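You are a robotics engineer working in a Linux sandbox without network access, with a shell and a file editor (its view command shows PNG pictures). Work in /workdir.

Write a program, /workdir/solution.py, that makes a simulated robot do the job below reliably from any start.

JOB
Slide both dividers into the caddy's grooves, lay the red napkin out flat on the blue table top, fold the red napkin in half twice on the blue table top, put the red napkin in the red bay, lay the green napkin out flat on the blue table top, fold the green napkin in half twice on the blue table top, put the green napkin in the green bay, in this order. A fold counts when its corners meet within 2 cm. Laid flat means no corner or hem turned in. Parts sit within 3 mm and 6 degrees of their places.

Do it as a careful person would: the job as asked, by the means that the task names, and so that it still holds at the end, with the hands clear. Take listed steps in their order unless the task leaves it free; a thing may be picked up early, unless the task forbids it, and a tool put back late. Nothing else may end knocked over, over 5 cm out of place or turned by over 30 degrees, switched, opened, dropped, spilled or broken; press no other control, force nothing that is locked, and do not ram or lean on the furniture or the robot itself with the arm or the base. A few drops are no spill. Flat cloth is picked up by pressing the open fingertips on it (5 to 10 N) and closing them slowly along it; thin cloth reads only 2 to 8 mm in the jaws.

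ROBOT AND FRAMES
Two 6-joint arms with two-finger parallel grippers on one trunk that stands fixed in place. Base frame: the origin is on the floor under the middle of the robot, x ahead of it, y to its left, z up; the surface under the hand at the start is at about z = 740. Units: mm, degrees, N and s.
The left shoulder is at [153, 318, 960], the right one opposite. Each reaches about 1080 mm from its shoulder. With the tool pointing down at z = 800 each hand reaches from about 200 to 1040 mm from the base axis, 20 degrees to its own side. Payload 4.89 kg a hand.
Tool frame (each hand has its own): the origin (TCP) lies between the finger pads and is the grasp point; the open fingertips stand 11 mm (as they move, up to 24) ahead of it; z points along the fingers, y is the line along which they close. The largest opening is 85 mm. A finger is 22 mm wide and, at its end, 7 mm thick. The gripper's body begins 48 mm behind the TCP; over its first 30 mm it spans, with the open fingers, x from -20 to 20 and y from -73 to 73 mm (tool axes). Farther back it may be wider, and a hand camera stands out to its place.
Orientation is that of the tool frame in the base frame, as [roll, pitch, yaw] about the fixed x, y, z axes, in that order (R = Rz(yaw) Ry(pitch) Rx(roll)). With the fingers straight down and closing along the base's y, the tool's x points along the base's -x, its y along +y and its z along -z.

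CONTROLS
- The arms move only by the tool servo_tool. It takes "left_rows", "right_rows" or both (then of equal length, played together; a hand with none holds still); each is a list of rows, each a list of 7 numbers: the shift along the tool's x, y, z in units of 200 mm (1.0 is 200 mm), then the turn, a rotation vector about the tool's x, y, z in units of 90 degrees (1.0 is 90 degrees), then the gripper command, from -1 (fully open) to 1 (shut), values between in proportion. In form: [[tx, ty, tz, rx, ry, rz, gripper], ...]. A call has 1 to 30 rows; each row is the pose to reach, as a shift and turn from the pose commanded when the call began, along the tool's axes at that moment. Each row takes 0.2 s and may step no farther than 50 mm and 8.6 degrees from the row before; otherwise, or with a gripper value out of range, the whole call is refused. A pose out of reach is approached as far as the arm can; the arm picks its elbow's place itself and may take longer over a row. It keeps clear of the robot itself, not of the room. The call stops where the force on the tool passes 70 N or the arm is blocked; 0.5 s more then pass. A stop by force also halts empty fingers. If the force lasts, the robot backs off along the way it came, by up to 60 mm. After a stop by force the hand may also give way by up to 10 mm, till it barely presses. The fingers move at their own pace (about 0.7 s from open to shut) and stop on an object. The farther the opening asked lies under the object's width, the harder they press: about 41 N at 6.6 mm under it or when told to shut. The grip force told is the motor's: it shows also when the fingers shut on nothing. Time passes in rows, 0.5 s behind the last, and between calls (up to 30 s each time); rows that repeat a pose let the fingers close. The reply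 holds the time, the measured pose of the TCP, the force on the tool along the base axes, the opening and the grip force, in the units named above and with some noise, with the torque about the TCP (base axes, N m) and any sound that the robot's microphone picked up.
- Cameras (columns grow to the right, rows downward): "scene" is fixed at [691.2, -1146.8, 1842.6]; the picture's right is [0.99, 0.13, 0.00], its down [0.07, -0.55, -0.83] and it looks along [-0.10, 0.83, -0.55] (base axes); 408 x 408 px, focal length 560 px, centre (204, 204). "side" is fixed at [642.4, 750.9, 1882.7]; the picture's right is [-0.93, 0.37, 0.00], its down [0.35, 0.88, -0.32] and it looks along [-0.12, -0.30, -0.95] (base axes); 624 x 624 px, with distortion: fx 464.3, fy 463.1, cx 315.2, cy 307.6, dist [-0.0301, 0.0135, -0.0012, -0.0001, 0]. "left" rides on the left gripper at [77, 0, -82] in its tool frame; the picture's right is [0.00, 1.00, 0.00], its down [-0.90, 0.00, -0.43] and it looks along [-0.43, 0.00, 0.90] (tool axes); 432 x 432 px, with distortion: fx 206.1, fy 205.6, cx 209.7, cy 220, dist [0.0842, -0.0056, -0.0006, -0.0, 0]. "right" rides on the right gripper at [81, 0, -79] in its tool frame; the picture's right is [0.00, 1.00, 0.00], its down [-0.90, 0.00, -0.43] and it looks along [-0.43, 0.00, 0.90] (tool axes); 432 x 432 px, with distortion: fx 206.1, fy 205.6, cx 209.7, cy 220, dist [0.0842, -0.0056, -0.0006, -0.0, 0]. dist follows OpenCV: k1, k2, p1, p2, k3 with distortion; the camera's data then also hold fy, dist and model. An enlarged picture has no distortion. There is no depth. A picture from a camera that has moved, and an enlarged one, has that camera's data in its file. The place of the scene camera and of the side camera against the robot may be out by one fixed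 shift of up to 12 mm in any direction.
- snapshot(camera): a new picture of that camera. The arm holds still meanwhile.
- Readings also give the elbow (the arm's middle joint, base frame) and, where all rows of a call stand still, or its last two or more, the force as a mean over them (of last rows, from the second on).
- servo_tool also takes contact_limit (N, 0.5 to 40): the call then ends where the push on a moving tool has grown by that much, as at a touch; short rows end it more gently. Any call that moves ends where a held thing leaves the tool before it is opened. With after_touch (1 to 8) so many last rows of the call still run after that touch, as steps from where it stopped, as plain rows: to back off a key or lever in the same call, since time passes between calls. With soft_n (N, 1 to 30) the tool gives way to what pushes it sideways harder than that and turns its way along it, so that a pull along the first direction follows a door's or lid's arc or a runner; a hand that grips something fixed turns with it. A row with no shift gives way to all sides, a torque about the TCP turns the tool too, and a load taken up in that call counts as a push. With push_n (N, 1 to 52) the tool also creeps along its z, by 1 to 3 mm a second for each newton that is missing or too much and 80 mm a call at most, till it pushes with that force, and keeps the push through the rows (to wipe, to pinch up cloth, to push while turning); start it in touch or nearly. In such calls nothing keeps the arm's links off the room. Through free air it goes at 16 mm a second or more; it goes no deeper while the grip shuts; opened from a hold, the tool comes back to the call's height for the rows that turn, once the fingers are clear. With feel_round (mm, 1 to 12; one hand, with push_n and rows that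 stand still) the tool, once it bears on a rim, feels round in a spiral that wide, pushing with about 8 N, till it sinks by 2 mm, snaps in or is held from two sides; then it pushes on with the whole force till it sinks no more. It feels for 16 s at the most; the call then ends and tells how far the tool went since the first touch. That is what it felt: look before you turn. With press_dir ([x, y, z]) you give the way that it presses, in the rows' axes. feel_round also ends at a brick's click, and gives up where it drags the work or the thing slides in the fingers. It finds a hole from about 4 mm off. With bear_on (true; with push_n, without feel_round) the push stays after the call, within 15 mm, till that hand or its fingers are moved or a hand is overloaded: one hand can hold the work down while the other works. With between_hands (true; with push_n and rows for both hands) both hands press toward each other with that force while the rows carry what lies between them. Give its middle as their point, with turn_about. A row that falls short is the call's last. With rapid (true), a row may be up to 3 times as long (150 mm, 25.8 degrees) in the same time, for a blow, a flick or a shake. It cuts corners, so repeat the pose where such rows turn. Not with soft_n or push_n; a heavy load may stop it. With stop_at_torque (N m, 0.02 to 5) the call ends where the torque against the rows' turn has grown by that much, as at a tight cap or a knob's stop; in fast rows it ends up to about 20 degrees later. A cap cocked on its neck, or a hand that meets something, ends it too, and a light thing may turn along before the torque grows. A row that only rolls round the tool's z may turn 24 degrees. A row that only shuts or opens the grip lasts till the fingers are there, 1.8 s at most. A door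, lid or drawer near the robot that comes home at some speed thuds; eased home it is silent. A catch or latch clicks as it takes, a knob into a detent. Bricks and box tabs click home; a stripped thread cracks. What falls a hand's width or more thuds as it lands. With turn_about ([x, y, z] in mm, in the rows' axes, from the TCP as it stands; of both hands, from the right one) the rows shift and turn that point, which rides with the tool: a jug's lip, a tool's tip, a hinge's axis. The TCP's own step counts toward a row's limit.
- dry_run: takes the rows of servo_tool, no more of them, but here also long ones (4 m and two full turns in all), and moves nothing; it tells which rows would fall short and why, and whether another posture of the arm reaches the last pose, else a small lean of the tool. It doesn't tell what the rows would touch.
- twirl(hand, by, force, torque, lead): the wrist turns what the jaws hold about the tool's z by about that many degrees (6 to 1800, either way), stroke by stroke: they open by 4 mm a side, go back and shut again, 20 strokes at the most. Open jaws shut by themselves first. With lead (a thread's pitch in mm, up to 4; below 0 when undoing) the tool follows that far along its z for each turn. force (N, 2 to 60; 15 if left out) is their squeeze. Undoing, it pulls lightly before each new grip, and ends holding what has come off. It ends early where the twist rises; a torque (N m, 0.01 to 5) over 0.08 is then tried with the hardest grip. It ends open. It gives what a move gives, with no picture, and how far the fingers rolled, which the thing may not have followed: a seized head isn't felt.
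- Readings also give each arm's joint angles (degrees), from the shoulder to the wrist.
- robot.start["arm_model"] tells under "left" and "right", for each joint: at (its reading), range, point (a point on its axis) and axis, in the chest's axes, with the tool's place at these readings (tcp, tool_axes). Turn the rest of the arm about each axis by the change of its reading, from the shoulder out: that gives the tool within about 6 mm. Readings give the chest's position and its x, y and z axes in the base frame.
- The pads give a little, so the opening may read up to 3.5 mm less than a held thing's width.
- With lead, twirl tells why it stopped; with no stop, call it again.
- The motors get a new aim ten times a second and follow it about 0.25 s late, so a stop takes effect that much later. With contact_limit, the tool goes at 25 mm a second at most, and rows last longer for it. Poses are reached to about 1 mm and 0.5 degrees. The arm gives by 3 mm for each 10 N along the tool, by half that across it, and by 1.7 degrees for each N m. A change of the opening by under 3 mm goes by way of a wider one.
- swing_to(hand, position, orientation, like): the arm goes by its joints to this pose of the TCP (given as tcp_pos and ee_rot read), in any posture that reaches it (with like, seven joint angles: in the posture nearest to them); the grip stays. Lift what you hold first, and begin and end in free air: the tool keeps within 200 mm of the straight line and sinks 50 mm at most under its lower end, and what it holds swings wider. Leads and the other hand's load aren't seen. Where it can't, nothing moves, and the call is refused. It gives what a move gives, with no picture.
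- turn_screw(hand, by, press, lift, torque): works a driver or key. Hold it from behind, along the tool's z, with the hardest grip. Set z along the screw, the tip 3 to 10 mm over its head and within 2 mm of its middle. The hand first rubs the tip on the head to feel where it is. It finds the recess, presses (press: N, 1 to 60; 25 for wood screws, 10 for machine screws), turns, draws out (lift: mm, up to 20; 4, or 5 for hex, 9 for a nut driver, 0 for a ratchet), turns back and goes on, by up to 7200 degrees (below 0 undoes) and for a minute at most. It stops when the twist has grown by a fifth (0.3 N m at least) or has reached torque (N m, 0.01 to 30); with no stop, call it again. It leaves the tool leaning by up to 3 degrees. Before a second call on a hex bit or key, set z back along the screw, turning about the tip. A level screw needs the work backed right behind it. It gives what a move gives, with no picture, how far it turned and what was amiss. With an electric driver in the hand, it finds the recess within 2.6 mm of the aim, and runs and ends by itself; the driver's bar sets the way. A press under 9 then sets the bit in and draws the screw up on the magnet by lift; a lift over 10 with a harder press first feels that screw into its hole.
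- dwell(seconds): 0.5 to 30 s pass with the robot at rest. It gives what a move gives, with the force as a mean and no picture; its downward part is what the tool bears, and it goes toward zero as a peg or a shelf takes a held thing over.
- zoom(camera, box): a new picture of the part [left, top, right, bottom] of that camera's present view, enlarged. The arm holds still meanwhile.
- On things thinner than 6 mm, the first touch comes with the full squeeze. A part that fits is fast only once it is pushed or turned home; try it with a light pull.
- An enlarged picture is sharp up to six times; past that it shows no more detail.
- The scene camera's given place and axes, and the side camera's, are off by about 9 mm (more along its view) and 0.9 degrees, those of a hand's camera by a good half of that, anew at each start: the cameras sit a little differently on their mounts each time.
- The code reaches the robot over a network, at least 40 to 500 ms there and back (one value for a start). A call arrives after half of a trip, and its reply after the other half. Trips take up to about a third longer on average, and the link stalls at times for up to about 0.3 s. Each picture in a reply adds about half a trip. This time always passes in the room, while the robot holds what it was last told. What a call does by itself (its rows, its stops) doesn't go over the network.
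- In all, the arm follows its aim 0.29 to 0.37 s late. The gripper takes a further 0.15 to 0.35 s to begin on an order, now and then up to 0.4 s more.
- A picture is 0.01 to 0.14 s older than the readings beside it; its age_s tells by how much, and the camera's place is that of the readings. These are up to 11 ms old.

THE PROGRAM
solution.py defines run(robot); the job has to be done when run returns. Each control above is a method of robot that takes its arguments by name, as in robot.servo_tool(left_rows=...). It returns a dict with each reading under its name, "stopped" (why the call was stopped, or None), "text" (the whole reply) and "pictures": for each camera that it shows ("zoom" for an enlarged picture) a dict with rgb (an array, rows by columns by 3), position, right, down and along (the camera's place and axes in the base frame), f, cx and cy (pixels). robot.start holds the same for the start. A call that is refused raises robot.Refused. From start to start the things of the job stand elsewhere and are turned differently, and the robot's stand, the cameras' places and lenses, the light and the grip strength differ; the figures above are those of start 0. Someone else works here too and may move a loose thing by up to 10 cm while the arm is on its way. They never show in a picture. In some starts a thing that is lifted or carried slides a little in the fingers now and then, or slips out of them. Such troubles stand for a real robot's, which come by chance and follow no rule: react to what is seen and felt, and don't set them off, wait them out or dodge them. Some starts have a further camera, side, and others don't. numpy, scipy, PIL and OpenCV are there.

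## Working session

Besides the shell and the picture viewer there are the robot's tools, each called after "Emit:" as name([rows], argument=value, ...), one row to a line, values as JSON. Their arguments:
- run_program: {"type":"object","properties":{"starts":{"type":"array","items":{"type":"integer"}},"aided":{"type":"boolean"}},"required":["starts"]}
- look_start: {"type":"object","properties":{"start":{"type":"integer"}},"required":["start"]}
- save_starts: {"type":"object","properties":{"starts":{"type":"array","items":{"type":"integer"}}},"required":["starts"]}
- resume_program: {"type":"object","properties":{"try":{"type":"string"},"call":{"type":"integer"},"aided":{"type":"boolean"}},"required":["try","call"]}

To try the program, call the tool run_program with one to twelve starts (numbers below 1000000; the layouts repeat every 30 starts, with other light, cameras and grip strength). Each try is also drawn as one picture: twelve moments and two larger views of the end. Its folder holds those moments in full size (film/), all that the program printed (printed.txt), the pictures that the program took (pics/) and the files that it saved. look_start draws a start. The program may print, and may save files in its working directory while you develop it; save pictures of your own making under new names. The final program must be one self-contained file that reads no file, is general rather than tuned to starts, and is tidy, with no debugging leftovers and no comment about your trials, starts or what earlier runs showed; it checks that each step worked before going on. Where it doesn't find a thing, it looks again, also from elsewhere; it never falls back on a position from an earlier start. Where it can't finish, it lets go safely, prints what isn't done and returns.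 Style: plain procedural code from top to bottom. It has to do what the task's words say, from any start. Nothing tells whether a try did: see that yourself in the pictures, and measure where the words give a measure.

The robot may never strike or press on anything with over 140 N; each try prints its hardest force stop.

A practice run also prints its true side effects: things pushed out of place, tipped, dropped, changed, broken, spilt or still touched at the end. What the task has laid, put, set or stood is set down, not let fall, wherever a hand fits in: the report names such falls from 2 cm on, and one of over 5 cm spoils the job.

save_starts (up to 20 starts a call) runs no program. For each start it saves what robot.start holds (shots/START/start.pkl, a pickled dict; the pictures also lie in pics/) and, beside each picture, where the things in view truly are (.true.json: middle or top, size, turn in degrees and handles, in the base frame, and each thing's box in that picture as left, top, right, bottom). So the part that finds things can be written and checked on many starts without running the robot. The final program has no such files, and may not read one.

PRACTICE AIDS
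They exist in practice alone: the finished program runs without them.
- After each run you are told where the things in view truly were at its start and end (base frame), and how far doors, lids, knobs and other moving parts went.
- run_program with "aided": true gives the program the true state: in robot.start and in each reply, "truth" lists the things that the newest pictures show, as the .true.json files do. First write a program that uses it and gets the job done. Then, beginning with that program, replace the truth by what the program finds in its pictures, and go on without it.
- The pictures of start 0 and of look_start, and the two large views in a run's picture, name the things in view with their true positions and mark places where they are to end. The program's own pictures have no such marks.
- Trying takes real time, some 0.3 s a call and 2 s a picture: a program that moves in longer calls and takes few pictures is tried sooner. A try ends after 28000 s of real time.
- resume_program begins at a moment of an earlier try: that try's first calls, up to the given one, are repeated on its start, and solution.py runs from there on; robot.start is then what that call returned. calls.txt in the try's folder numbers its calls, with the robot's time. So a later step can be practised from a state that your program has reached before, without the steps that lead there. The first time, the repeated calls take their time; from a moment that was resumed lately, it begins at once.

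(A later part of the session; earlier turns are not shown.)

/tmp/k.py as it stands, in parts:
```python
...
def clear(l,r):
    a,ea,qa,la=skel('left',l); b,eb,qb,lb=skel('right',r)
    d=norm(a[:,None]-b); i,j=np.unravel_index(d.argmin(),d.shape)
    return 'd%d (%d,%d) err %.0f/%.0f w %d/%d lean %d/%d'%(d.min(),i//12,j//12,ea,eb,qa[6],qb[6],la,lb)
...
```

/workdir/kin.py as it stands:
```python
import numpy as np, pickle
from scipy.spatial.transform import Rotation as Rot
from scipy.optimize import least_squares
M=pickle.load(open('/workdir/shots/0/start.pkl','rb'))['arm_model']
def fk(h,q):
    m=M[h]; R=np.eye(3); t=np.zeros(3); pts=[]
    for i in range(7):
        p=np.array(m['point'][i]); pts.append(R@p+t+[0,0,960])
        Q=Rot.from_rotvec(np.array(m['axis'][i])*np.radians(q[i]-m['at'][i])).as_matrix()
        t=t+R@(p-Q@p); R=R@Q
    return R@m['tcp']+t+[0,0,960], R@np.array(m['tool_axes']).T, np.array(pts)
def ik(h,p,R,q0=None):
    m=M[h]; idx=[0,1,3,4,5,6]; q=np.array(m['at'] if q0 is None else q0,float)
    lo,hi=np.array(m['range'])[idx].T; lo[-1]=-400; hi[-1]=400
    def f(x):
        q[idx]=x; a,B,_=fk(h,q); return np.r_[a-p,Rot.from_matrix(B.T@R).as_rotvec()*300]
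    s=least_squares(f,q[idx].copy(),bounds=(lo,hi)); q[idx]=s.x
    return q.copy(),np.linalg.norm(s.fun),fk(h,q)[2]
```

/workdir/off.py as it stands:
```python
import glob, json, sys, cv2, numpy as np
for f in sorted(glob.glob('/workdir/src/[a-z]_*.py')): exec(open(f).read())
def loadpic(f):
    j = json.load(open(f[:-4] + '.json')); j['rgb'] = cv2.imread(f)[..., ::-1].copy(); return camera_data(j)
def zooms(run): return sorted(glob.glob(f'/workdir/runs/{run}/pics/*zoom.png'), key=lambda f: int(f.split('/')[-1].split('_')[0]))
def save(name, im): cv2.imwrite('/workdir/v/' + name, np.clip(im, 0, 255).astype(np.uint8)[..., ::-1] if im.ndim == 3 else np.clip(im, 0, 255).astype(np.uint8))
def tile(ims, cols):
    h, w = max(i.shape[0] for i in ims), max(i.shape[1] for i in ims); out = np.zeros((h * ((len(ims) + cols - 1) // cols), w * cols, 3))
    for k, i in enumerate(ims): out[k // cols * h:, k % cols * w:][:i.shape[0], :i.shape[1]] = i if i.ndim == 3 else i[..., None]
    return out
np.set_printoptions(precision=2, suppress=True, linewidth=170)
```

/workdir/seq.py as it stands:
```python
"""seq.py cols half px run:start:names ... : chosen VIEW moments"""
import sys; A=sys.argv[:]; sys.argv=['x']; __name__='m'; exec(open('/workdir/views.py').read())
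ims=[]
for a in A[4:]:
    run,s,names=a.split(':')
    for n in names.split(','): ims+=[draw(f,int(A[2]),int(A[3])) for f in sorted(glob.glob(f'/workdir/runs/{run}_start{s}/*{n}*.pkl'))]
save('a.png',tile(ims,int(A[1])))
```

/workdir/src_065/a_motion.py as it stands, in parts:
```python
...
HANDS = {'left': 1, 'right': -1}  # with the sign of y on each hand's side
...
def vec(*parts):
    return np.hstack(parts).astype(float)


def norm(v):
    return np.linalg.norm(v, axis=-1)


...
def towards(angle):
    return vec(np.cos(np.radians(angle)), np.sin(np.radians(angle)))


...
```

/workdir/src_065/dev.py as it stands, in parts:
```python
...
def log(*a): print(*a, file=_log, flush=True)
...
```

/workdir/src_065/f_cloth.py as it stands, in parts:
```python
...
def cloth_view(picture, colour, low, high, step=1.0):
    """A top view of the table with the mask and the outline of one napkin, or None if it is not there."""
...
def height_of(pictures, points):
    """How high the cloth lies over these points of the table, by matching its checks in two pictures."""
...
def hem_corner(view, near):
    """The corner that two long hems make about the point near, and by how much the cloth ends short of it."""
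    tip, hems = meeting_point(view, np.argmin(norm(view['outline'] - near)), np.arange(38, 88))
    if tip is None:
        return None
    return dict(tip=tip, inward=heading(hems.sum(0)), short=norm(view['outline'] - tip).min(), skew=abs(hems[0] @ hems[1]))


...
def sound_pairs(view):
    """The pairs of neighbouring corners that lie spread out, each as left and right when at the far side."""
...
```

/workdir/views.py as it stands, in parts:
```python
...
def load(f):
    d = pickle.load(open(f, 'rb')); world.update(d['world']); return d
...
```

View /workdir/v/a.png

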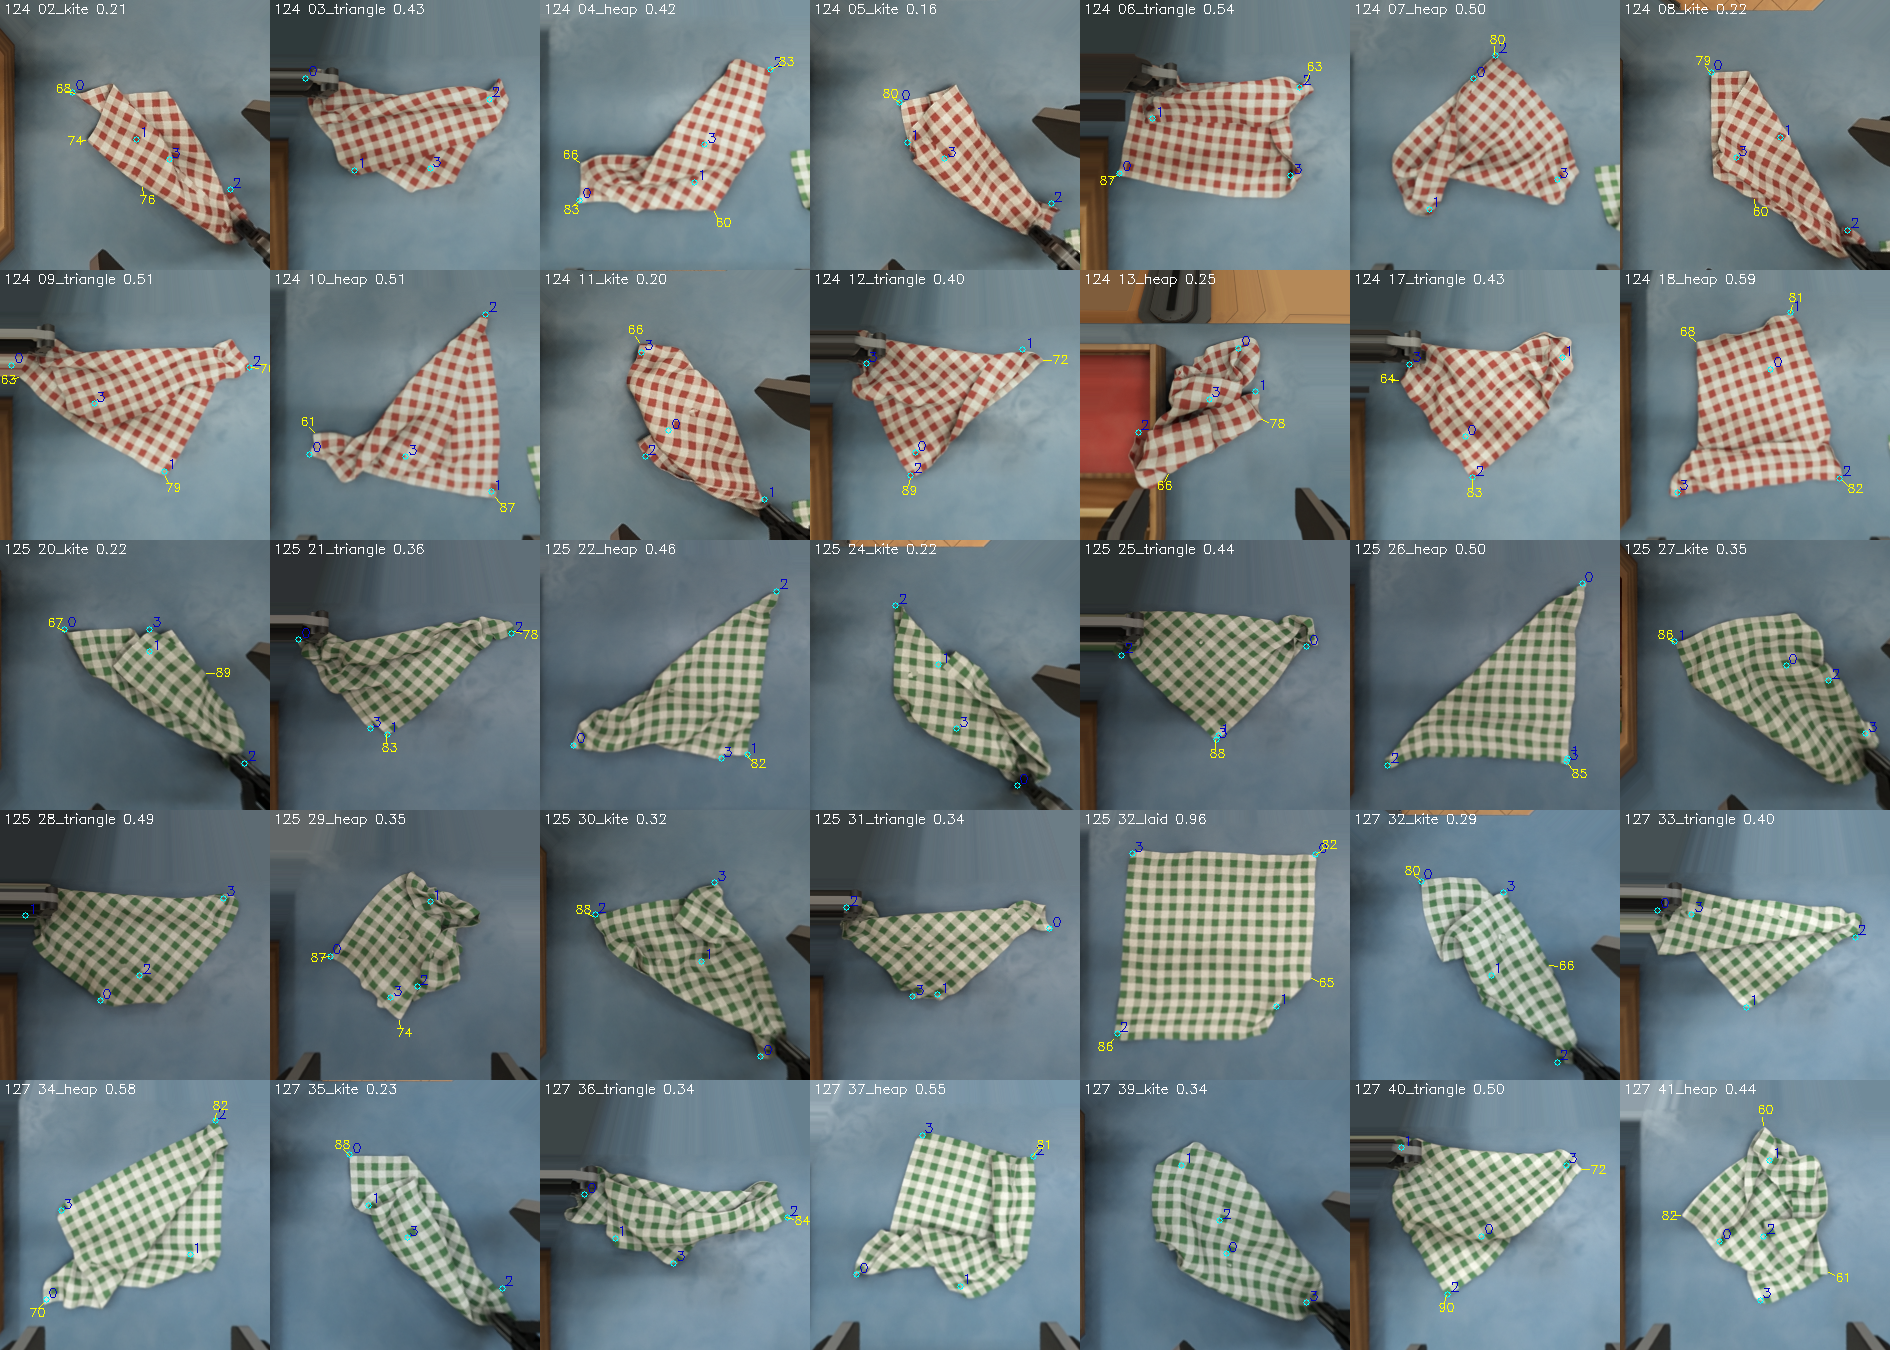

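```bash
cd /workdir && cat > /tmp/a.py <<'E'
import re,glob,numpy as np,sys
R=[];U=[]
for f in sorted(glob.glob('/workdir/runs/0[56]*_start*/log.txt')):
    run=f.split('/')[3]
    if int(run[:3])<58: continue
    L=open(f,errors='ignore').read().split('\n')
    for i,l in enumerate(L):
        if 'VIEW' in l and '_triangle' in l and int(run[:3])>=61:
            try: c=np.array(eval(L[i+1].strip())[0])
            except Exception: continue
            kind='';w=[];area=None;put=''; later=[]
            for j,m in enumerate(L[i+2:i+60]):
                if 'note blunt' in m: kind='blunt'
                if 'note sharp' in m: kind='sharp'
                if ' shut ' in m: w.append(re.findall(r'\((.*?)\)',m)[0].split(', ')[1:3])
                if ' carried ' in m and "'left'" in m: later.append(re.findall(r"'left': \(\[.*?\], ([\d.]+)",m)[0])
                if 'put down' in m: put='PUT'
                if 'VIEW' in m: area=m.split()[4]; break
            o=np.argsort(-c[:,0]); 
            R.append((run[:3]+':'+run[9:],l.split()[3][:2],kind,w,later[:2],put,area,int(np.linalg.norm(c[o[0],:2]-c[o[1],:2])),'top' if c[o[0],2]>c[o[1],2] else 'under'))
        if ' uncurl ' in l:
            def near(k,step):
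                while 0<k<len(L) and not ('VIEW' in L[k] and '_corner' in L[k]): k+=step
                try: return np.array(eval(L[k+1].strip())[0]), re.findall(r"'short': ([\d.]+)",L[k+2])[0][:4], eval(re.findall(r"array\((\[.*?\])",L[k+2])[0])
                except Exception: return None
            a,b=near(i,-1),near(i,1)
            if a and b:
                k=np.argmin(np.linalg.norm(a[0][:,:2]-a[2],axis=1)); U.append((run,l.split()[-1],'short',a[1],'z',a[0][k,2]-741,'->',b[1],'z',b[0][k,2]-741))
for r in sorted(R,key=lambda r:r[7]): print(*r)
for u in U: print(*u)
E
python3 /tmp/a.py
```

```text
065:125 25 sharp [['4.6', '2.5']] ['2.5', '2.7']  0.5 6 top
061:91 40  [] [] PUT 0.5 9 under
061:95 24  [['5.4', '2.5']] ['2.9', '2.8']  0.52 10 top
064:115 04 sharp [['7.0', '4.8']] ['3.2', '3.2']  0.51 13 under
062:98 13  [['4.7', '2.4']] ['2.4', '2.4']  0.53 22 under
061:91 36  [] [] PUT 0.53 23 under
062:99 07  [] [] PUT 0.33 27 under
065:125 21 sharp [['7.6', '2.8']] ['2.8', '2.8']  0.46 28 top
061:94 18  [['5.8', '3.0']] ['2.4', '2.4']  0.5 30 under
062:101 10  [['4.6', '2.4']] ['2.4', '2.4']  0.53 32 under
065:120 08 sharp [['6.3', '3.0']] ['2.4', '2.4']  0.5 36 under
065:124 12 sharp [['5.3', '1.3']] ['0.5', '0.5'] PUT 0.25 36 top
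065:123 19 blunt [['4.5', '2.1']] ['2.1', '2.1']  0.77 38 under
065:125 31 blunt [['-0.2', '1.4']] ['2.1', '1.3']  0.95 40 under
064:113 04 sharp [['6.3', '2.3']] ['2.1', '2.1']  0.86 41 top
065:130 23 sharp [['8.0', '1.1']] ['1.1', '1.1']  0.71 43 under
061:89 23  [['2.1', '0.1'], ['2.2', '2.5']] ['2.1', '2.1']  1.0 47 top
061:90 25  [] [] PUT 0.41 48 top
062:106 06  [['8.7', '3.8']] ['2.8', '2.8']  0.53 52 under
061:94 21  [['9.9', '1.3']] ['0.9', '0.9']  0.93 54 top
064:110 08 sharp [['7.8', '2.1']] ['2.1', '2.1']  0.51 54 top
061:91 44  [] [] PUT 0.51 58 top
062:96 07  [['5.0', '2.1']] ['2.1', '2.1']  0.9 58 top
062:100 06  [['8.6', '3.2']] ['2.8', '2.6']  0.43 61 top
062:103 06  [] [] PUT 0.37 61 top
061:88 18  [['6.1', '2.4']] ['1.6', '1.6']  0.94 62 under
062:99 13  [['4.5', '3.5'], ['5.1', '0.0'], ['6.3', '0.1'], ['4.8', '0.0']] [] PUT 0.49 62 top
064:117 10 sharp [['5.1', '1.7']] ['0.0'] PUT 0.38 65 top
064:113 09 sharp [['9.8', '1.4']] ['1.4', '1.4']  0.72 66 under
065:124 17 sharp [['4.1', '1.5']] ['2.2', '1.6']  0.59 66 top
061:90 28  [] [] PUT 0.39 67 under
065:126 21 sharp [['5.5', '1.9']] ['1.9', '1.9']  0.87 68 under
061:91 03  [['4.0', '1.5']] ['1.5', '1.5']  0.98 72 top
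065:125 28 blunt [['5.0', '1.2']] ['0.1'] PUT 0.35 74 top
061:93 12  [] [] PUT 0.43 77 under
061:95 29  [['7.8', '1.6']] ['1.6', '1.6']  None 77 under
064:118 08 sharp [['5.4', '1.9']] ['1.9', '1.9']  0.92 77 top
064:118 04 sharp [['5.1', '2.0']] ['1.5', '2.3']  0.85 79 under
061:86 32  [['4.8', '2.9']] ['2.5', '2.5']  0.78 80 top
061:89 03  [['2.8', '1.5']] ['1.5', '1.5']  1.01 80 top
061:95 18  [] [] PUT 0.42 82 under
065:120 03 sharp [['7.2', '2.0']] ['2.0', '2.0']  0.99 85 top
065:126 03 sharp [['4.1', '2.0']] ['2.0', '2.0']  1.02 85 top
062:104 16  [] [] PUT 0.49 87 top
061:88 03  [['4.4', '1.4']] ['1.4', '1.4']  1.02 88 under
065:123 03 sharp [['5.0', '1.6']] ['1.6', '1.6']  1.03 89 top
065:130 03 sharp [['7.4', '1.9']] ['1.9', '1.9']  1.03 89 top
061:94 29  [['6.7', '2.0']] ['2.0', '2.0']  0.88 90 under
061:92 08  [['7.8', '3.1']] ['4.6', '4.0']  0.5 91 top
061:87 15  [['8.0', '1.9']] ['1.9', '1.9']  0.88 92 under
061:86 40  [] []  None 95 top
062:103 12  [] [] PUT 0.44 96 under
065:131 03 sharp [['7.4', '1.8']] ['1.8', '1.8']  1.03 96 top
062:97 09  [['3.6', '2.0']] ['2.0', '2.0']  0.89 97 top
061:91 10  [['4.9', '0.1'], ['7.6', '1.6']] ['1.6', '1.6']  1.01 98 under
065:127 36 blunt [['10.1', '2.4']] ['2.4', '2.4']  0.55 101 under
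061:84 41  [] [] PUT 0.45 102 under
061:86 03  [['7.3', '1.9']] ['1.9', '1.9']  1.02 103 under
062:105 06  [['7.5', '1.8']] ['1.8', '1.8']  0.58 104 under
064:119 08 sharp [['3.1', '2.2']] ['2.2', '2.2']  0.87 104 top
061:91 31  [['5.8', '2.2']] ['2.2', '2.2']  0.86 105 under
064:115 09 blunt [['3.2', '2.0']] ['1.4', '1.4']  None 106 under
065:127 40 sharp [['4.4', '1.2']] ['0.6', '0.1'] PUT 0.44 106 under
061:92 16  [['4.8', '1.4']] ['1.4', '1.4']  0.54 107 top
062:107 11  [['4.8', '2.0']] ['1.4', '1.4']  0.96 107 top
065:122 03 sharp [['5.2', '1.5']] ['1.5', '1.5']  1.05 107 top
061:85 03  [['6.9', '1.8']] ['1.8', '1.8']  1.03 109 top
062:104 11  [['10.3', '0.0'], ['11.4', '1.6']] ['2.4', '1.9']  0.61 109 top
065:127 03 sharp [['8.2', '1.5']] ['1.5', '1.5']  1.05 109 under
061:90 33  [['9.2', '2.3']] ['1.8', '1.8']  0.77 110 top
062:105 17  [] [] PUT 0.41 110 top
061:84 26  [['7.4', '0.6'], ['7.0', '2.1']] ['2.1', '2.1']  1.01 111 under
065:129 03 sharp [['7.8', '1.9']] ['1.9', '1.9']  1.03 116 under
061:86 37  [['8.3', '2.0']] ['2.0', '2.0']  0.62 117 top
061:84 20  [['8.6', '2.1']] ['2.1', '2.1']  0.86 118 top
061:93 35  [['7.5', '2.3']] ['2.3', '2.3']  0.97 118 under
065:128 03 sharp [['5.7', '1.8']] ['1.8', '1.8']  1.02 118 top
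065:129 19  [] [] PUT 0.61 118 under
064:117 07 sharp [['6.9', '1.8']] ['1.7', '1.3']  0.98 119 top
065:124 03 blunt [['8.1', '2.4']] ['1.9', '1.9']  0.42 120 top
065:122 23 sharp [['5.9', '2.1']] ['2.1', '2.1']  0.93 121 top
061:84 03  [['5.5', '1.7']] ['1.7', '1.7']  1.03 124 top
065:120 13 sharp [['5.5', '1.9']] ['1.9', '1.9']  0.83 128 top
065:121 03 sharp [['5.0', '1.8']] ['1.8', '1.8']  0.97 128 top
061:90 18  [['6.2', '1.9']] ['1.9', '1.9']  0.91 130 top
062:103 16  [] [] PUT 0.55 130 under
062:98 06  [['6.6', '2.0']] ['2.0', '2.0']  0.57 130 under
065:131 21 sharp [['6.3', '2.4']] ['2.4', '2.4']  0.92 130 under
061:94 03  [['6.3', '1.9']] ['1.9', '1.9']  1.03 132 top
065:123 23 sharp [['10.3', '1.5']] ['1.5', '1.5']  0.99 133 top
061:86 29  [['5.7', '3.1']] ['2.5', '2.5']  0.46 134 top
064:108 10 sharp [] []  None 134 top
064:110 04 sharp [['5.3', '1.8']] ['1.8', '1.8']  0.94 138 under
065:129 28 sharp [['10.0', '1.7']] ['1.7', '1.7']  0.51 140 top
061:95 03  [['7.3', '2.0']] ['2.0', '2.0']  1.03 141 top
064:109 10 sharp [['4.8', '1.6']] ['1.6', '1.6']  0.92 145 top
064:112 04 sharp [['9.6', '2.1']] ['2.1', '2.1']  0.91 147 under
065:125 03 sharp [['5.2', '1.6']] ['1.6', '1.6']  1.03 148 top
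061:93 17  [['4.1', '1.8']] ['1.8', '1.8']  1.01 149 top
064:109 04 sharp [['7.7', '2.3']] ['2.3', '2.3']  0.89 150 under
062:100 12  [['7.6', '2.4']] ['2.4', '2.4']  0.83 151 top
061:87 03  [['9.0', '2.4']] ['2.2', '2.2']  1.02 153 top
061:92 03  [['6.7', '1.9']] ['1.9', '1.9']  0.97 154 top
065:124 09 sharp [['4.8', '1.9']] ['1.9', '1.9']  0.51 155 top
062:104 06  [['2.9', '1.8']] ['1.8', '1.8']  0.47 157 under
061:88 25  [['4.7', '2.1']] ['1.6', '1.6']  1.02 163 under
061:90 03  [['6.0', '2.0']] ['2.0', '2.0']  1.04 163 top
061:93 03  [['8.1', '2.1']] ['2.1', '2.1']  0.44 163 under
061:93 08  [] [] PUT 0.39 168 top
064:108 04 sharp [['4.4', '2.7']] ['2.7', '1.8']  0.82 170 under
061:92 11  [] [] PUT 0.29 171 under
061:89 20  [] [] PUT 0.45 172 under
061:92 24  [['5.6', '1.6']] ['1.6', '1.6']  1.0 172 under
064:111 09 sharp [['5.0', '1.4']] ['1.4', '1.4']  0.27 181 under
065:129 22 sharp [['5.3', '0.2'], ['7.9', '2.1']] ['2.1', '2.1']  0.77 195 under
065:127 33 sharp [['5.0', '1.6']] ['1.6', '1.6']  0.58 206 under
064:117 04 sharp [['6.9', '1.8']] ['1.8', '1.8']  0.61 207 under
064:119 04 sharp [['7.2', '2.1']] ['2.1', '2.1']  0.82 210 under
061:92 21  [['4.4', '2.0'], ['7.6', '2.2']] ['1.8', '1.8'] PUT 0.26 214 under
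065:128 26 sharp [['4.5', '2.1']] ['2.1', '2.1']  0.76 217 under
065:121 26 sharp [['5.7', '1.6']] ['1.6', '1.6']  1.01 263 top
065:124 06 blunt [['5.3', '1.5']] ['1.5', '1.5']  0.5 273 under
064:111 04 sharp [['3.8', '2.1']] ['2.1', '2.1']  0.76 278 under
061:85 21  [] [] PUT 0.41 297 under
064:114 04 sharp [['5.0', '0.0'], ['5.2', '2.0']] ['1.8', '1.8']  0.98 297 under
061:85 24  [['9.5', '1.5']] ['1.5', '1.5']  0.69 299 under
058_start60 2.5^12 short 8.90 z 0 -> 27.3 z -1
058_start61 1.7^12 short 18.8 z 12 -> 15.8 z 9
058_start61 1.5^7 short 15.8 z 9 -> 12.4 z 7
058_start67 2.2^8 short 8.95 z 0 -> 9.09 z 0
058_start68 1.6^8 short 13.1 z 21 -> 3.98 z 8
058_start69 1.7^8 short 21.8 z 17 -> 5.12 z 0
058_start70 1.6^8 short 8.67 z 0 -> 10.8 z 0
061_start85 1.7^8 short 8.27 z 13 -> 4.88 z 6
061_start86 1.6^8 short 18.2 z 12 -> 4.40 z 0
061_start89 1.1^8 short 7.68 z 7 -> 5.47 z 0
061_start92 2.4^8 short 20.5 z 0 -> 25.5 z 5
061_start92 2.1^4 short 25.5 z 5 -> 22.4 z 1
062_start107 1.5^8 short 14.3 z 15 -> 7.31 z 7
062_start107 2.5^4 short 7.31 z 7 -> 16.1 z 3
065_start122 1.6^8 short 8.63 z 17 -> 1.64 z 0
065_start124 2.2^8 short 15.2 z 0 -> 20.6 z 0
065_start128 1.6^8 short 19.4 z 8 -> 9.14 z 5
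065_start130 1.9^8 short 7.50 z 11 -> 3.09 z 1
```

```bash
cd /workdir && cat > /tmp/h3.py <<'E'
import sys; sys.argv=['x']; __name__='m'; exec(open('/workdir/views.py').read())
rows=[]
for f in sorted(glob.glob('/workdir/runs/0[56]*_start*/*_corner.pkl')):
    if int(f.split('/')[3][:3])<52: continue
    n=int(f.split('/')[-1][:2]); d1=load(f)
    if not d1['truth'] or not d1['box']: continue
    c=np.array(d1['truth'][0],float); i=np.argmin(norm(c[:,:2]-d1['picture']['position'][:2]))
    v=cloth_view(d1['picture'],d1['colour'],*d1['box']); k=v and hem_corner(v,d1['picture']['position'][:2])
    if not k or k['short']<7: continue
    for m in list(range(n-1,max(0,n-12),-1))+list(range(n+1,n+12)):
        g=glob.glob(f.rsplit('/',1)[0]+'/%02d_*.pkl'%m)
        if not g or not ('_laid' in g[0] or '_flat' in g[0]): continue
        D=pickle.load(open(g[0],'rb'))
        if not D['truth'] or not D['box'] or norm(np.array(D['truth'][0])[i]-c[i])>1.5: continue
        W=cloth_view(D['picture'],D['colour'],*D['box'])
        inw=towards(k['inward']); s1=((v['outline']-k['tip'])@inw).min(); s3=((W['outline']-k['tip'])@inw).min()
        cam=D['picture']['position']; tan=(k['tip']-cam[:2])@-inw/(cam[2]-741)
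        pics=d1['picture'],D['picture']
        along, inside = np.mgrid[0:24, 3:12].reshape(2, -1, 1)
        hh=np.mean([height_of(pics, k['tip'] + (along + 1.6 * k['short']) * towards(k['inward'] + turn) + inside * towards(k['inward'] - turn)) for turn in (-45, 45)])
        rows.append((k['short'],c[i,2]-741,(c[i,:2]-k['tip'])@inw,(s1-s3)/tan,hh,f.split('/')[3],n)); break
for r in sorted(rows): print('short %4.1f z %2d tipin %4.1f | h %4.1f hem %4.1f %s %d'%r)
E
python3 /tmp/h3.py
```

```text
short  7.3 z 13 tipin  6.4 | h 12.4 hem  5.8 061_start84 6
short  7.5 z  0 tipin 18.1 | h  1.5 hem  7.5 058_start70 21
short  7.6 z 13 tipin  8.1 | h 11.0 hem  2.0 065_start127 20
short  7.7 z  0 tipin  8.0 | h  0.6 hem  2.5 058_start67 14
short  7.7 z  0 tipin  8.1 | h -1.6 hem  3.5 061_start94 37
short  8.2 z  5 tipin  8.3 | h  3.8 hem  4.2 065_start128 14
short  8.2 z  4 tipin  8.2 | h  2.1 hem  4.0 061_start84 30
short  8.5 z 13 tipin  6.5 | h  3.9 hem  5.0 065_start120 18
short  8.7 z  0 tipin  7.5 | h -1.6 hem  4.5 061_start91 21
short  8.8 z  9 tipin 10.4 | h  6.7 hem  2.8 065_start123 29
short  8.9 z  0 tipin  8.3 | h  0.1 hem  4.0 065_start124 35
short  9.0 z  0 tipin 11.6 | h  9.3 hem  4.8 058_start70 18
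short  9.1 z  0 tipin 13.7 | h  9.6 hem  5.0 058_start60 15
short  9.3 z  3 tipin  4.5 | h  1.1 hem  8.8 061_start89 32
short  9.3 z  8 tipin  4.8 | h  4.1 hem  3.8 065_start120 24
short  9.6 z  0 tipin 13.3 | h  8.3 hem  2.2 058_start70 16
short 10.3 z  0 tipin 15.6 | h  7.0 hem  2.8 058_start67 7
short 10.4 z  7 tipin 12.4 | h  2.0 hem  1.8 061_start92 26
short 10.6 z  8 tipin 13.8 | h  3.6 hem  1.8 058_start61 19
short 10.9 z 21 tipin  9.8 | h 20.9 hem  9.5 058_start61 6
short 11.5 z 18 tipin  9.3 | h 18.5 hem  6.8 062_start100 17
short 11.6 z 13 tipin 10.4 | h 12.8 hem  3.5 065_start127 6
short 11.9 z  0 tipin 16.9 | h  7.4 hem  2.8 058_start60 13
short 12.4 z  9 tipin 14.9 | h  5.3 hem  3.5 061_start93 21
short 12.6 z  8 tipin 13.7 | h  4.9 hem  2.2 061_start89 27
short 13.2 z  0 tipin 26.4 | h -4.1 hem  0.0 065_start124 29
short 13.3 z 11 tipin 18.8 | h  4.2 hem  1.2 065_start131 6
short 13.6 z 10 tipin 18.9 | h  3.6 hem  0.8 065_start130 6
short 15.6 z  0 tipin 24.7 | h  3.3 hem  1.8 065_start124 23
short 16.1 z  0 tipin 24.0 | h  6.1 hem  3.2 065_start124 25
short 16.2 z -1 tipin 23.9 | h  1.4 hem  6.5 058_start63 9
short 16.3 z 12 tipin 23.1 | h  6.7 hem  4.5 065_start125 38
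short 16.6 z 16 tipin 22.8 | h  2.4 hem  0.0 061_start85 6
short 16.9 z  2 tipin 33.6 | h  0.3 hem  6.8 062_start107 28
short 18.6 z  0 tipin 17.0 | h  1.7 hem  5.2 062_start107 32
short 19.8 z 12 tipin 27.6 | h  9.2 hem  2.5 062_start107 14
short 21.2 z 18 tipin 30.4 | h  1.0 hem  3.5 065_start121 9
short 21.3 z  0 tipin 40.3 | h  3.8 hem  2.8 061_start92 30
short 21.8 z 24 tipin 21.2 | h 23.7 hem  2.0 061_start94 6
short 22.1 z 19 tipin 31.0 | h  3.6 hem  0.8 058_start69 7
short 22.4 z 18 tipin 35.0 | h  3.5 hem  1.5 065_start122 6
short 22.6 z 18 tipin 34.3 | h  4.0 hem  1.0 061_start86 6
short 22.7 z 19 tipin 31.1 | h  6.2 hem  2.0 065_start128 8
short 22.7 z 13 tipin 40.1 | h  4.1 hem  2.2 058_start68 6
short 23.6 z 13 tipin 19.2 | h 12.2 hem  5.5 065_start130 26
short 27.5 z  0 tipin 66.8 | h  9.4 hem 10.5 065_start127 10
short 35.2 z 31 tipin 38.9 | h  6.5 hem  0.2 058_start70 7
```

```bash
cd /workdir && grep -a -A14 "NEAR77" runs/065_start123/log.txt | cut -c1-420; echo; grep -a -A14 "NEAR72" runs/065_start124/log.txt | cut -c1-420; echo; grep -a -A8 "NEAR88" runs/065_start127/log.txt | cut -c1-420; echo;  grep -a -A8 "NEAR0/0.7" runs/065_start120/log.txt | cut -c1-420; cat /tmp/k.py; python3 seq.py 6 215 300 065:123:20_,21_ 065:124:18_,19_ 065:127:13_,14_ 065:130:24_ 065:128:04_ 065:129:16_,17_,20_,26_
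```

```text
618 [1704] note NEAR77/2.3/lean0
   STOP 631.3 stopped in row 9 (left hand): the arm was blocked (arm near the other arm); the commanded pose is now the measured one | stops so far: 1
631 [1735] shut {'left': (2.7, 1.2, 1.8, 30.7), 'right': (3.9, 1.4, 0.9, 30.3)}
       ([[678, 253, 741], [714, 429, 740], [487, 376, 741], [517, 191, 749]], 0.68, 764.0)
633 [1744] again {'left': (1.8, 31.5), 'right': (0.2, 25.1)}
   STOP 642.4 out of reach | right hand out of reach, approached as far as the arm can: row 10 (row 10: the arm would meet the other arm; short by 6.0 mm and 0.0 degrees) | stops so far: 1
642 [1774] shut {'right': (3.6, 4.8, 2.2, 30.9)}
       ([[678, 253, 741], [714, 429, 740], [498, 370, 740], [516, 190, 749]], 0.68, 765.0)
645 [1783] again {'right': (2.2, 30.6)}
   STOP 645.7 out of reach | right hand out of reach, approached as far as the arm can: row 1 (row 1: the arm would meet the other arm; short by 27.0 mm and 6.0 degrees) | stops so far: 1
646 [1787] carried {'left': ([711.0, 418.0, 763.0], 1.8), 'right': ([513.0, 374.0, 742.0], 2.2)}
       ([[678, 253, 741], [711, 427, 745], [502, 370, 741], [516, 190, 749]], 0.68, 774.0)
646 [1787] put down ['left', 'right'] []
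667 [1829] VIEW 21_laid 0.76 [([710.0, 462.0], -127, 0.78), ([474.0, 381.0], -15, 0.64), ([767.0, 404.0], -149, 0.62)]
       ([[679, 253, 741], [722, 440, 741], [473, 382, 741], [516, 190, 749]], 0.72, 764.0)

792 [2707] note NEAR72/1.7/lean6
806 [2737] shut {'left': (2.7, 6.0, 0.4, 38.0), 'right': (3.9, 7.1, 5.3, 4.5)}
       ([[585, 376, 741], [523, 396, 741], [741, 452, 740], [781, 230, 748]], 0.5, 765.0)
809 [2745] again {'right': (1.9, 37.9)}
   STOP 810.8 out of reach | left hand out of reach, approached as far as the arm can: row 2 (row 2: the arm would meet the other arm; short by 12.0 mm and 0.0 degrees)
   STOP 817.3 out of reach | left hand out of reach, approached as far as the arm can: row 10 (row 10: the arm would meet the other arm; short by 5.0 mm and 0.0 degrees)
817 [2775] shut {'left': (3.6, 6.9, 7.3, 9.4)}
       ([[585, 376, 741], [524, 390, 741], [743, 436, 741], [782, 230, 747]], 0.5, 768.0)
820 [2785] again {'left': (2.0, 38.0)}
824 [2799] carried {'left': ([720.0, 459.0, 1060.0], 2.0), 'right': ([720.0, 271.0, 1060.0], 1.9)}
       ([[714, 209, 842], [737, 265, 1028], [730, 468, 1056], [717, 442, 814]], 0.19, 1076.0)
828 [2817] carried {'left': ([447.0, 459.0, 773.0], 2.0), 'right': ([447.0, 271.0, 773.0], 1.9)}
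       ([[663, 192, 744], [464, 262, 741], [456, 468, 770], [679, 467, 744]], 0.78, 792.0)
831 [2826] carried {'left': ([447.0, 459.0, 745.0], 2.0), 'right': ([447.0, 271.0, 745.0], 1.9)}
       ([[663, 192, 744], [444, 263, 741], [456, 468, 745], [679, 468, 744]], 0.79, 770.0)

321 [690] note NEAR88/0.9/lean4
335 [716] shut {'left': (2.0, 8.8, 1.6, 34.1), 'right': (4.4, 6.2, 0.6, 34.1)}
       ([[708, 162, 741], [715, 431, 741], [464, 415, 741], [535, 242, 741]], 0.76, 777.0)
344 [782] shut {'right': (3.6, 6.1, 2.0, 33.6)}
       ([[708, 162, 741], [715, 431, 741], [474, 410, 740], [535, 242, 741]], 0.75, 777.0)
347 [797] carried {'left': ([720.0, 466.0, 1060.0], 1.6), 'right': ([720.0, 264.0, 1060.0], 1.7)}
       ([[784, 513, 823], [703, 479, 1026], [728, 250, 1041], [737, 224, 819]], 0.22, 1068.0)
352 [817] carried {'left': ([447.0, 466.0, 773.0], 1.6), 'right': ([447.0, 264.0, 773.0], 1.7)}
       ([[700, 514, 741], [429, 480, 741], [454, 250, 757], [660, 234, 741]], 0.87, 787.0)

952 [2660] note NEAR0/0.7/lean0
   STOP 964.4 stopped in row 9 (left hand): the force on the tool passed its limit at 70 N (the readings are from after the stop); the commanded pose is now the measured one | stops so far: 1, the hardest at 70 N
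964 [2681] shut {'left': (4.1, 0.6, 2.0, 35.8), 'right': (2.1, 1.0, 2.0, 35.5)}
       ([[674, 217, 749], [679, 503, 743], [423, 496, 747], [417, 250, 741]], 0.86, 761.0)
966 [2688] again {'left': (2.0, 35.9), 'right': (2.0, 35.7)}
970 [2703] carried {'left': ([720.0, 466.0, 1060.0], 2.0), 'right': ([720.0, 264.0, 1060.0], 2.0)}
       ([[809, 233, 830], [750, 509, 826], [712, 498, 1065], [718, 260, 1037]], 0.24, 1074.0)
975 [2721] carried {'left': ([444.0, 466.0, 773.0], 2.0), 'right': ([444.0, 264.0, 773.0], 2.0)}
       ([[696, 223, 749], [687, 512, 743], [439, 503, 774], [440, 258, 753]], 0.85, 790.0)
exec(open('/workdir/off.py').read())
import kin
Q={h:np.array(kin.M[h]['at'],float) for h in HANDS}
def skel(h,g):
    P,A=tool_pose(h,vec(g)); q0=Q[h].copy()
    out=P[:2]-SHOULDER[h][:2]
    q,e,pts=kin.ik(h,P,A,q0); Q[h]=q
    pts=np.vstack([pts,P]); return np.vstack([np.linspace(a,b,12) for a,b in zip(pts,pts[1:])]),e,q,np.degrees(np.arccos(-A[2,2]))
def clear(l,r):
    a,ea,qa,la=skel('left',l); b,eb,qb,lb=skel('right',r)
    d=norm(a[:,None]-b); i,j=np.unravel_index(d.argmin(),d.shape)
    return 'd%d (%d,%d) err %.0f/%.0f w %d/%d lean %d/%d'%(d.min(),i//12,j//12,ea,eb,qa[6],qb[6],la,lb)
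if __name__=='__main__':
  for name,l,r in (('near',(500,466,740,-135),(500,264,740,135)),('far',(700,466,740,-45),(700,264,740,45)),
    ('right side as near',(490,264,740,-45),(692,264,740,45)),('right side as far',(692,264,740,-135),(490,264,740,-45)),
    ('left side as near',(692,466,740,-45),(490,466,740,45)),('left side as near b',(735,466,740,-45),(533,466,740,45)),('left side as near c',(692,500,740,-45),(490,500,740,45))):
    print(name,clear(l+(0,0,40),r+(0,0,40)), '| up', clear(vec(l,0,0,40)+vec(0,0,200,0,0,0,0),vec(r,0,0,40)+vec(0,0,200,0,0,0,0)))
  print(kin.M['left']['range'])
```

View /workdir/v/a.png

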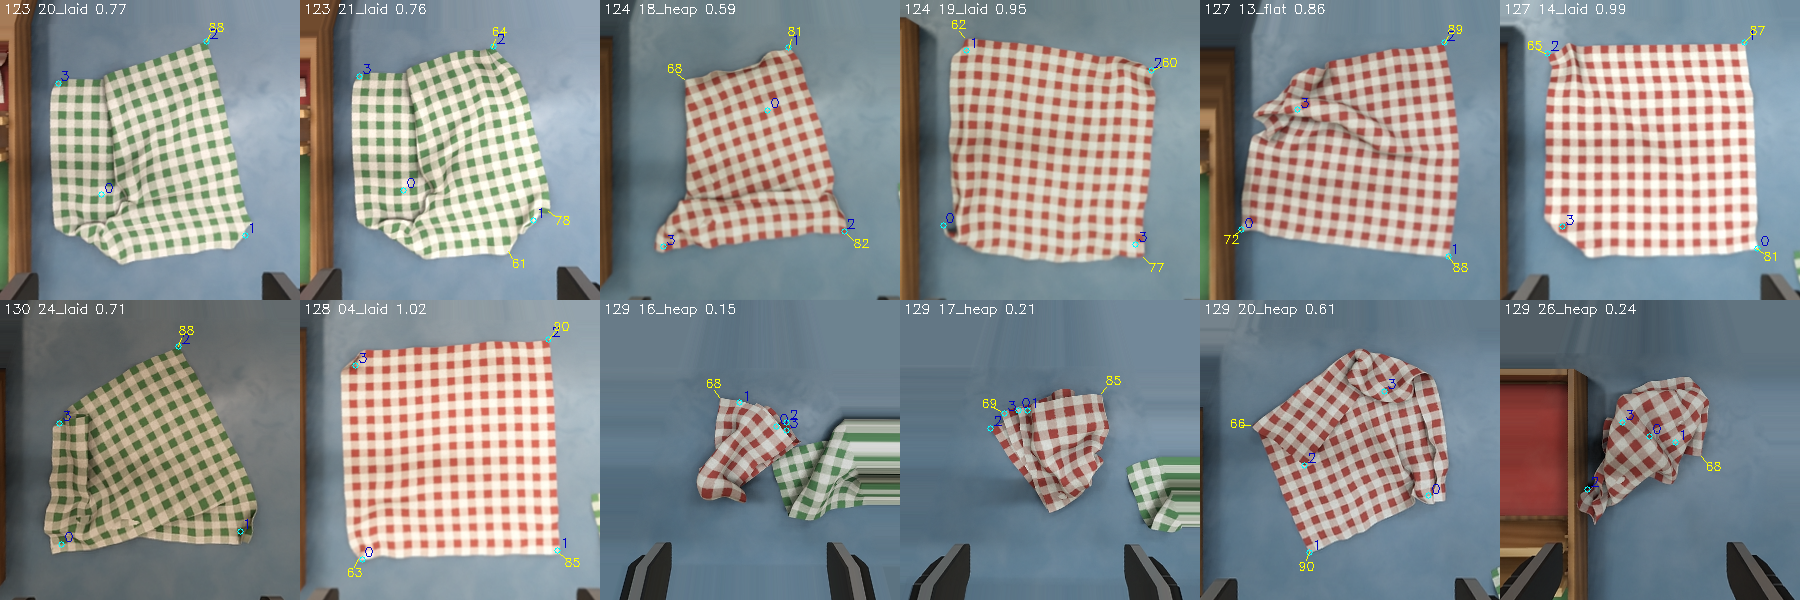

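```bash
cd /workdir && cat > /tmp/k2.py <<'E'
import sys; sys.argv=['x']; __name__='m'; exec(open('/workdir/views.py').read()); exec(open('/tmp/k.py').read().split('\n',1)[1])
for f in ['123/20_laid','124/18_heap','127/13_flat','127/14_laid','130/24_laid','128/04_laid']:
    d=load('/workdir/runs/065_start'+f+'.pkl'); v=cloth_view(d['picture'],d['colour'],*d['box'])
    for h in map(hold_of,sound_pairs(v)):
        if h['swing']<40: continue
        s=h['spots']; out=[]
        for ll,lr in ((0,0),(0,12),(0,18),(10,12),(10,0)):
            g={}
            for hand,least in (('left',ll),('right',lr)):
                p=s[hand]; t=towards(p['yaw']); t=t*np.sign(t@vec(1,-HANDS[hand]))
                lean=t*max(least,norm(p['lean']))
                g[hand]=vec(p['point'],740,p['yaw'],lean,20)
            out.append(clear(g['left'],g['right']).split(' err')[0])
        print(f,round(h['swing']),s['left']['point'].round(),round(s['left']['yaw']),s['right']['point'].round(),round(s['right']['yaw']),s['right']['lean'].round(),out)
E
python3 /tmp/k2.py
```

```text
123/20_laid 77 [706. 413.] -34 [516. 371.] 61 [0. 0.] ['d136 (4,5)', 'd159 (4,5)', 'd172 (4,5)', 'd135 (4,5)', 'd109 (4,5)']
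124/18_heap 73 [726. 435.] -34 [558. 385.] 68 [2. 6.] ['d134 (5,5)', 'd145 (5,5)', 'd159 (4,5)', 'd128 (5,5)', 'd115 (5,5)']
127/13_flat 89 [693. 417.] -52 [493. 411.] 51 [3. 3.] ['d147 (4,5)', 'd161 (4,5)', 'd174 (4,5)', 'd140 (4,5)', 'd125 (4,5)']
127/14_laid 87 [639. 460.] -43 [444. 451.] 50 [5. 6.] ['d148 (4,5)', 'd156 (4,5)', 'd170 (4,5)', 'd132 (4,5)', 'd124 (4,5)']
130/24_laid 67 [724. 469.] -40 [550. 384.] 73 [1. 5.] ['d149 (4,5)', 'd163 (4,5)', 'd178 (4,5)', 'd156 (4,5)', 'd139 (4,5)']
128/04_laid 87 [729. 468.] -44 [523. 462.] 47 [12. 12.] ['d181 (4,5)', 'd181 (4,5)', 'd181 (4,5)', 'd156 (4,5)', 'd156 (4,5)']
```

```bash
cd /workdir && python3 seq.py 7 215 270 065:129:16_,17_,18_,19_,20_,21_,22_,23_,24_,25_,26_,27_,28_,29_ 065:120:05_,06_,07_,08_,09_,10_,11_,12_,13_,14_ 065:130:20_,21_,22_,23_; grep -a -A40 "VIEW 15_bay" runs/065_start129/log.txt | grep -av "^   *(\[" | cut -c1-200;  grep -a -A22 "VIEW 25_kite" runs/065_start129/log.txt | grep -av "^   *(\[" | cut -c1-200; ls runs/065_start129/pics | head -5
```

```text
498 [1262] VIEW 15_bay None None
STATE 498 bay [[397, 121, 750], [395, 110, 752], [391, 125, 748], [398, 123, 749]] 16.0 774.0 []
498 [1262] box (array([463.6,  45. ]), 0.8792479634284973, array([151.8, 147.8])) 0.97
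498 [1262] put down [] []
513 [1278] note fish1639
536 [1401] put down ['left'] ['left']
544 [1444] carried {'left': ([410.0, 240.0, 1175.0], 3.7)}
549 [1479] carried {'left': ([722.0, 541.0, 746.0], 3.7)}
570 [1560] note fish260
583 [1576] put down [] []
600 [1595] note fish191
609 [1607] VIEW 16_heap 0.15 [([621.0, 496.0], 36, 0.68)]
609 [1607] box (array([702.4, 538.3]), -16.546066284179688, array([139.1, 122.2])) 0.81
609 [1607] note r85
609 [1607] note hems[0. 0.] t0.40/0.29
609 [1607] note g40/40/0
618 [1648] shut {'left': (-0.8, 14.0, 7.9, 28.5)}
624 [1692] carried {'left': ([410.0, 240.0, 1132.0], 2.8)}
630 [1726] carried {'left': ([691.0, 511.0, 746.0], 3.4)}
634 [1748] put down ['left'] []
656 [1782] VIEW 17_heap 0.21 [([599.0, 530.0], -38, 0.85), ([625.0, 385.0], 63, 0.67)]
656 [1782] box (array([671.6, 473. ]), 32.14189529418945, array([147.4, 147.9])) 0.89
656 [1782] note r130
656 [1782] note hems[37. 54.] t0.25/0.56
656 [1782] note g40/40/0
671 [1848] shut {'left': (2.3, 9.8, 4.7, 3.4)}
674 [1867] again {'left': (1.5, 30.1)}
678 [1894] carried {'left': ([560.0, 380.0, 1142.0], 1.5)}
687 [1933] carried {'left': ([410.0, 240.0, 1132.0], 1.5)}
691 [1952] carried {'left': ([691.0, 511.0, 746.0], 1.5)}
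965 [2902] VIEW 25_kite 0.25 [([620.0, 342.0], 143, 0.67)]
965 [2902] note L338 [0. 0.]
972 [2933] shut {'right': (2.1, 7.1, 4.4, 3.5)}
975 [2948] again {'right': (2.2, 30.0)}
979 [2964] carried {'left': ([760.0, 466.0, 1000.0], 0.6), 'right': ([760.0, 194.0, 1000.0], 2.2)}
980 [2970] carried {'left': ([770.0, 466.0, 1000.0], 0.6), 'right': ([770.0, 194.0, 1000.0], 2.2)}
982 [2975] carried {'left': ([770.0, 466.0, 968.0], 0.6), 'right': ([770.0, 194.0, 968.0], 2.2)}
983 [2980] carried {'left': ([725.0, 466.0, 937.0], 0.6), 'right': ([725.0, 194.0, 937.0], 2.2)}
985 [2989] carried {'left': ([500.0, 471.0, 890.0], 0.9), 'right': ([500.0, 199.0, 890.0], 2.2)}
987 [2994] carried {'left': ([450.0, 476.0, 840.0], 0.5), 'right': ([450.0, 204.0, 840.0], 2.2)}
987 [2994] put down ['left', 'right'] ['left', 'right']
998 [3030] carried {'left': ([410.0, 240.0, 1175.0], 0.5)}
1012 [3047] VIEW 26_heap 0.23 [([474.0, 316.0], -141, 0.68)]
000_left.json
000_left.png
000_right.json
000_right.png
000_scene.json
```

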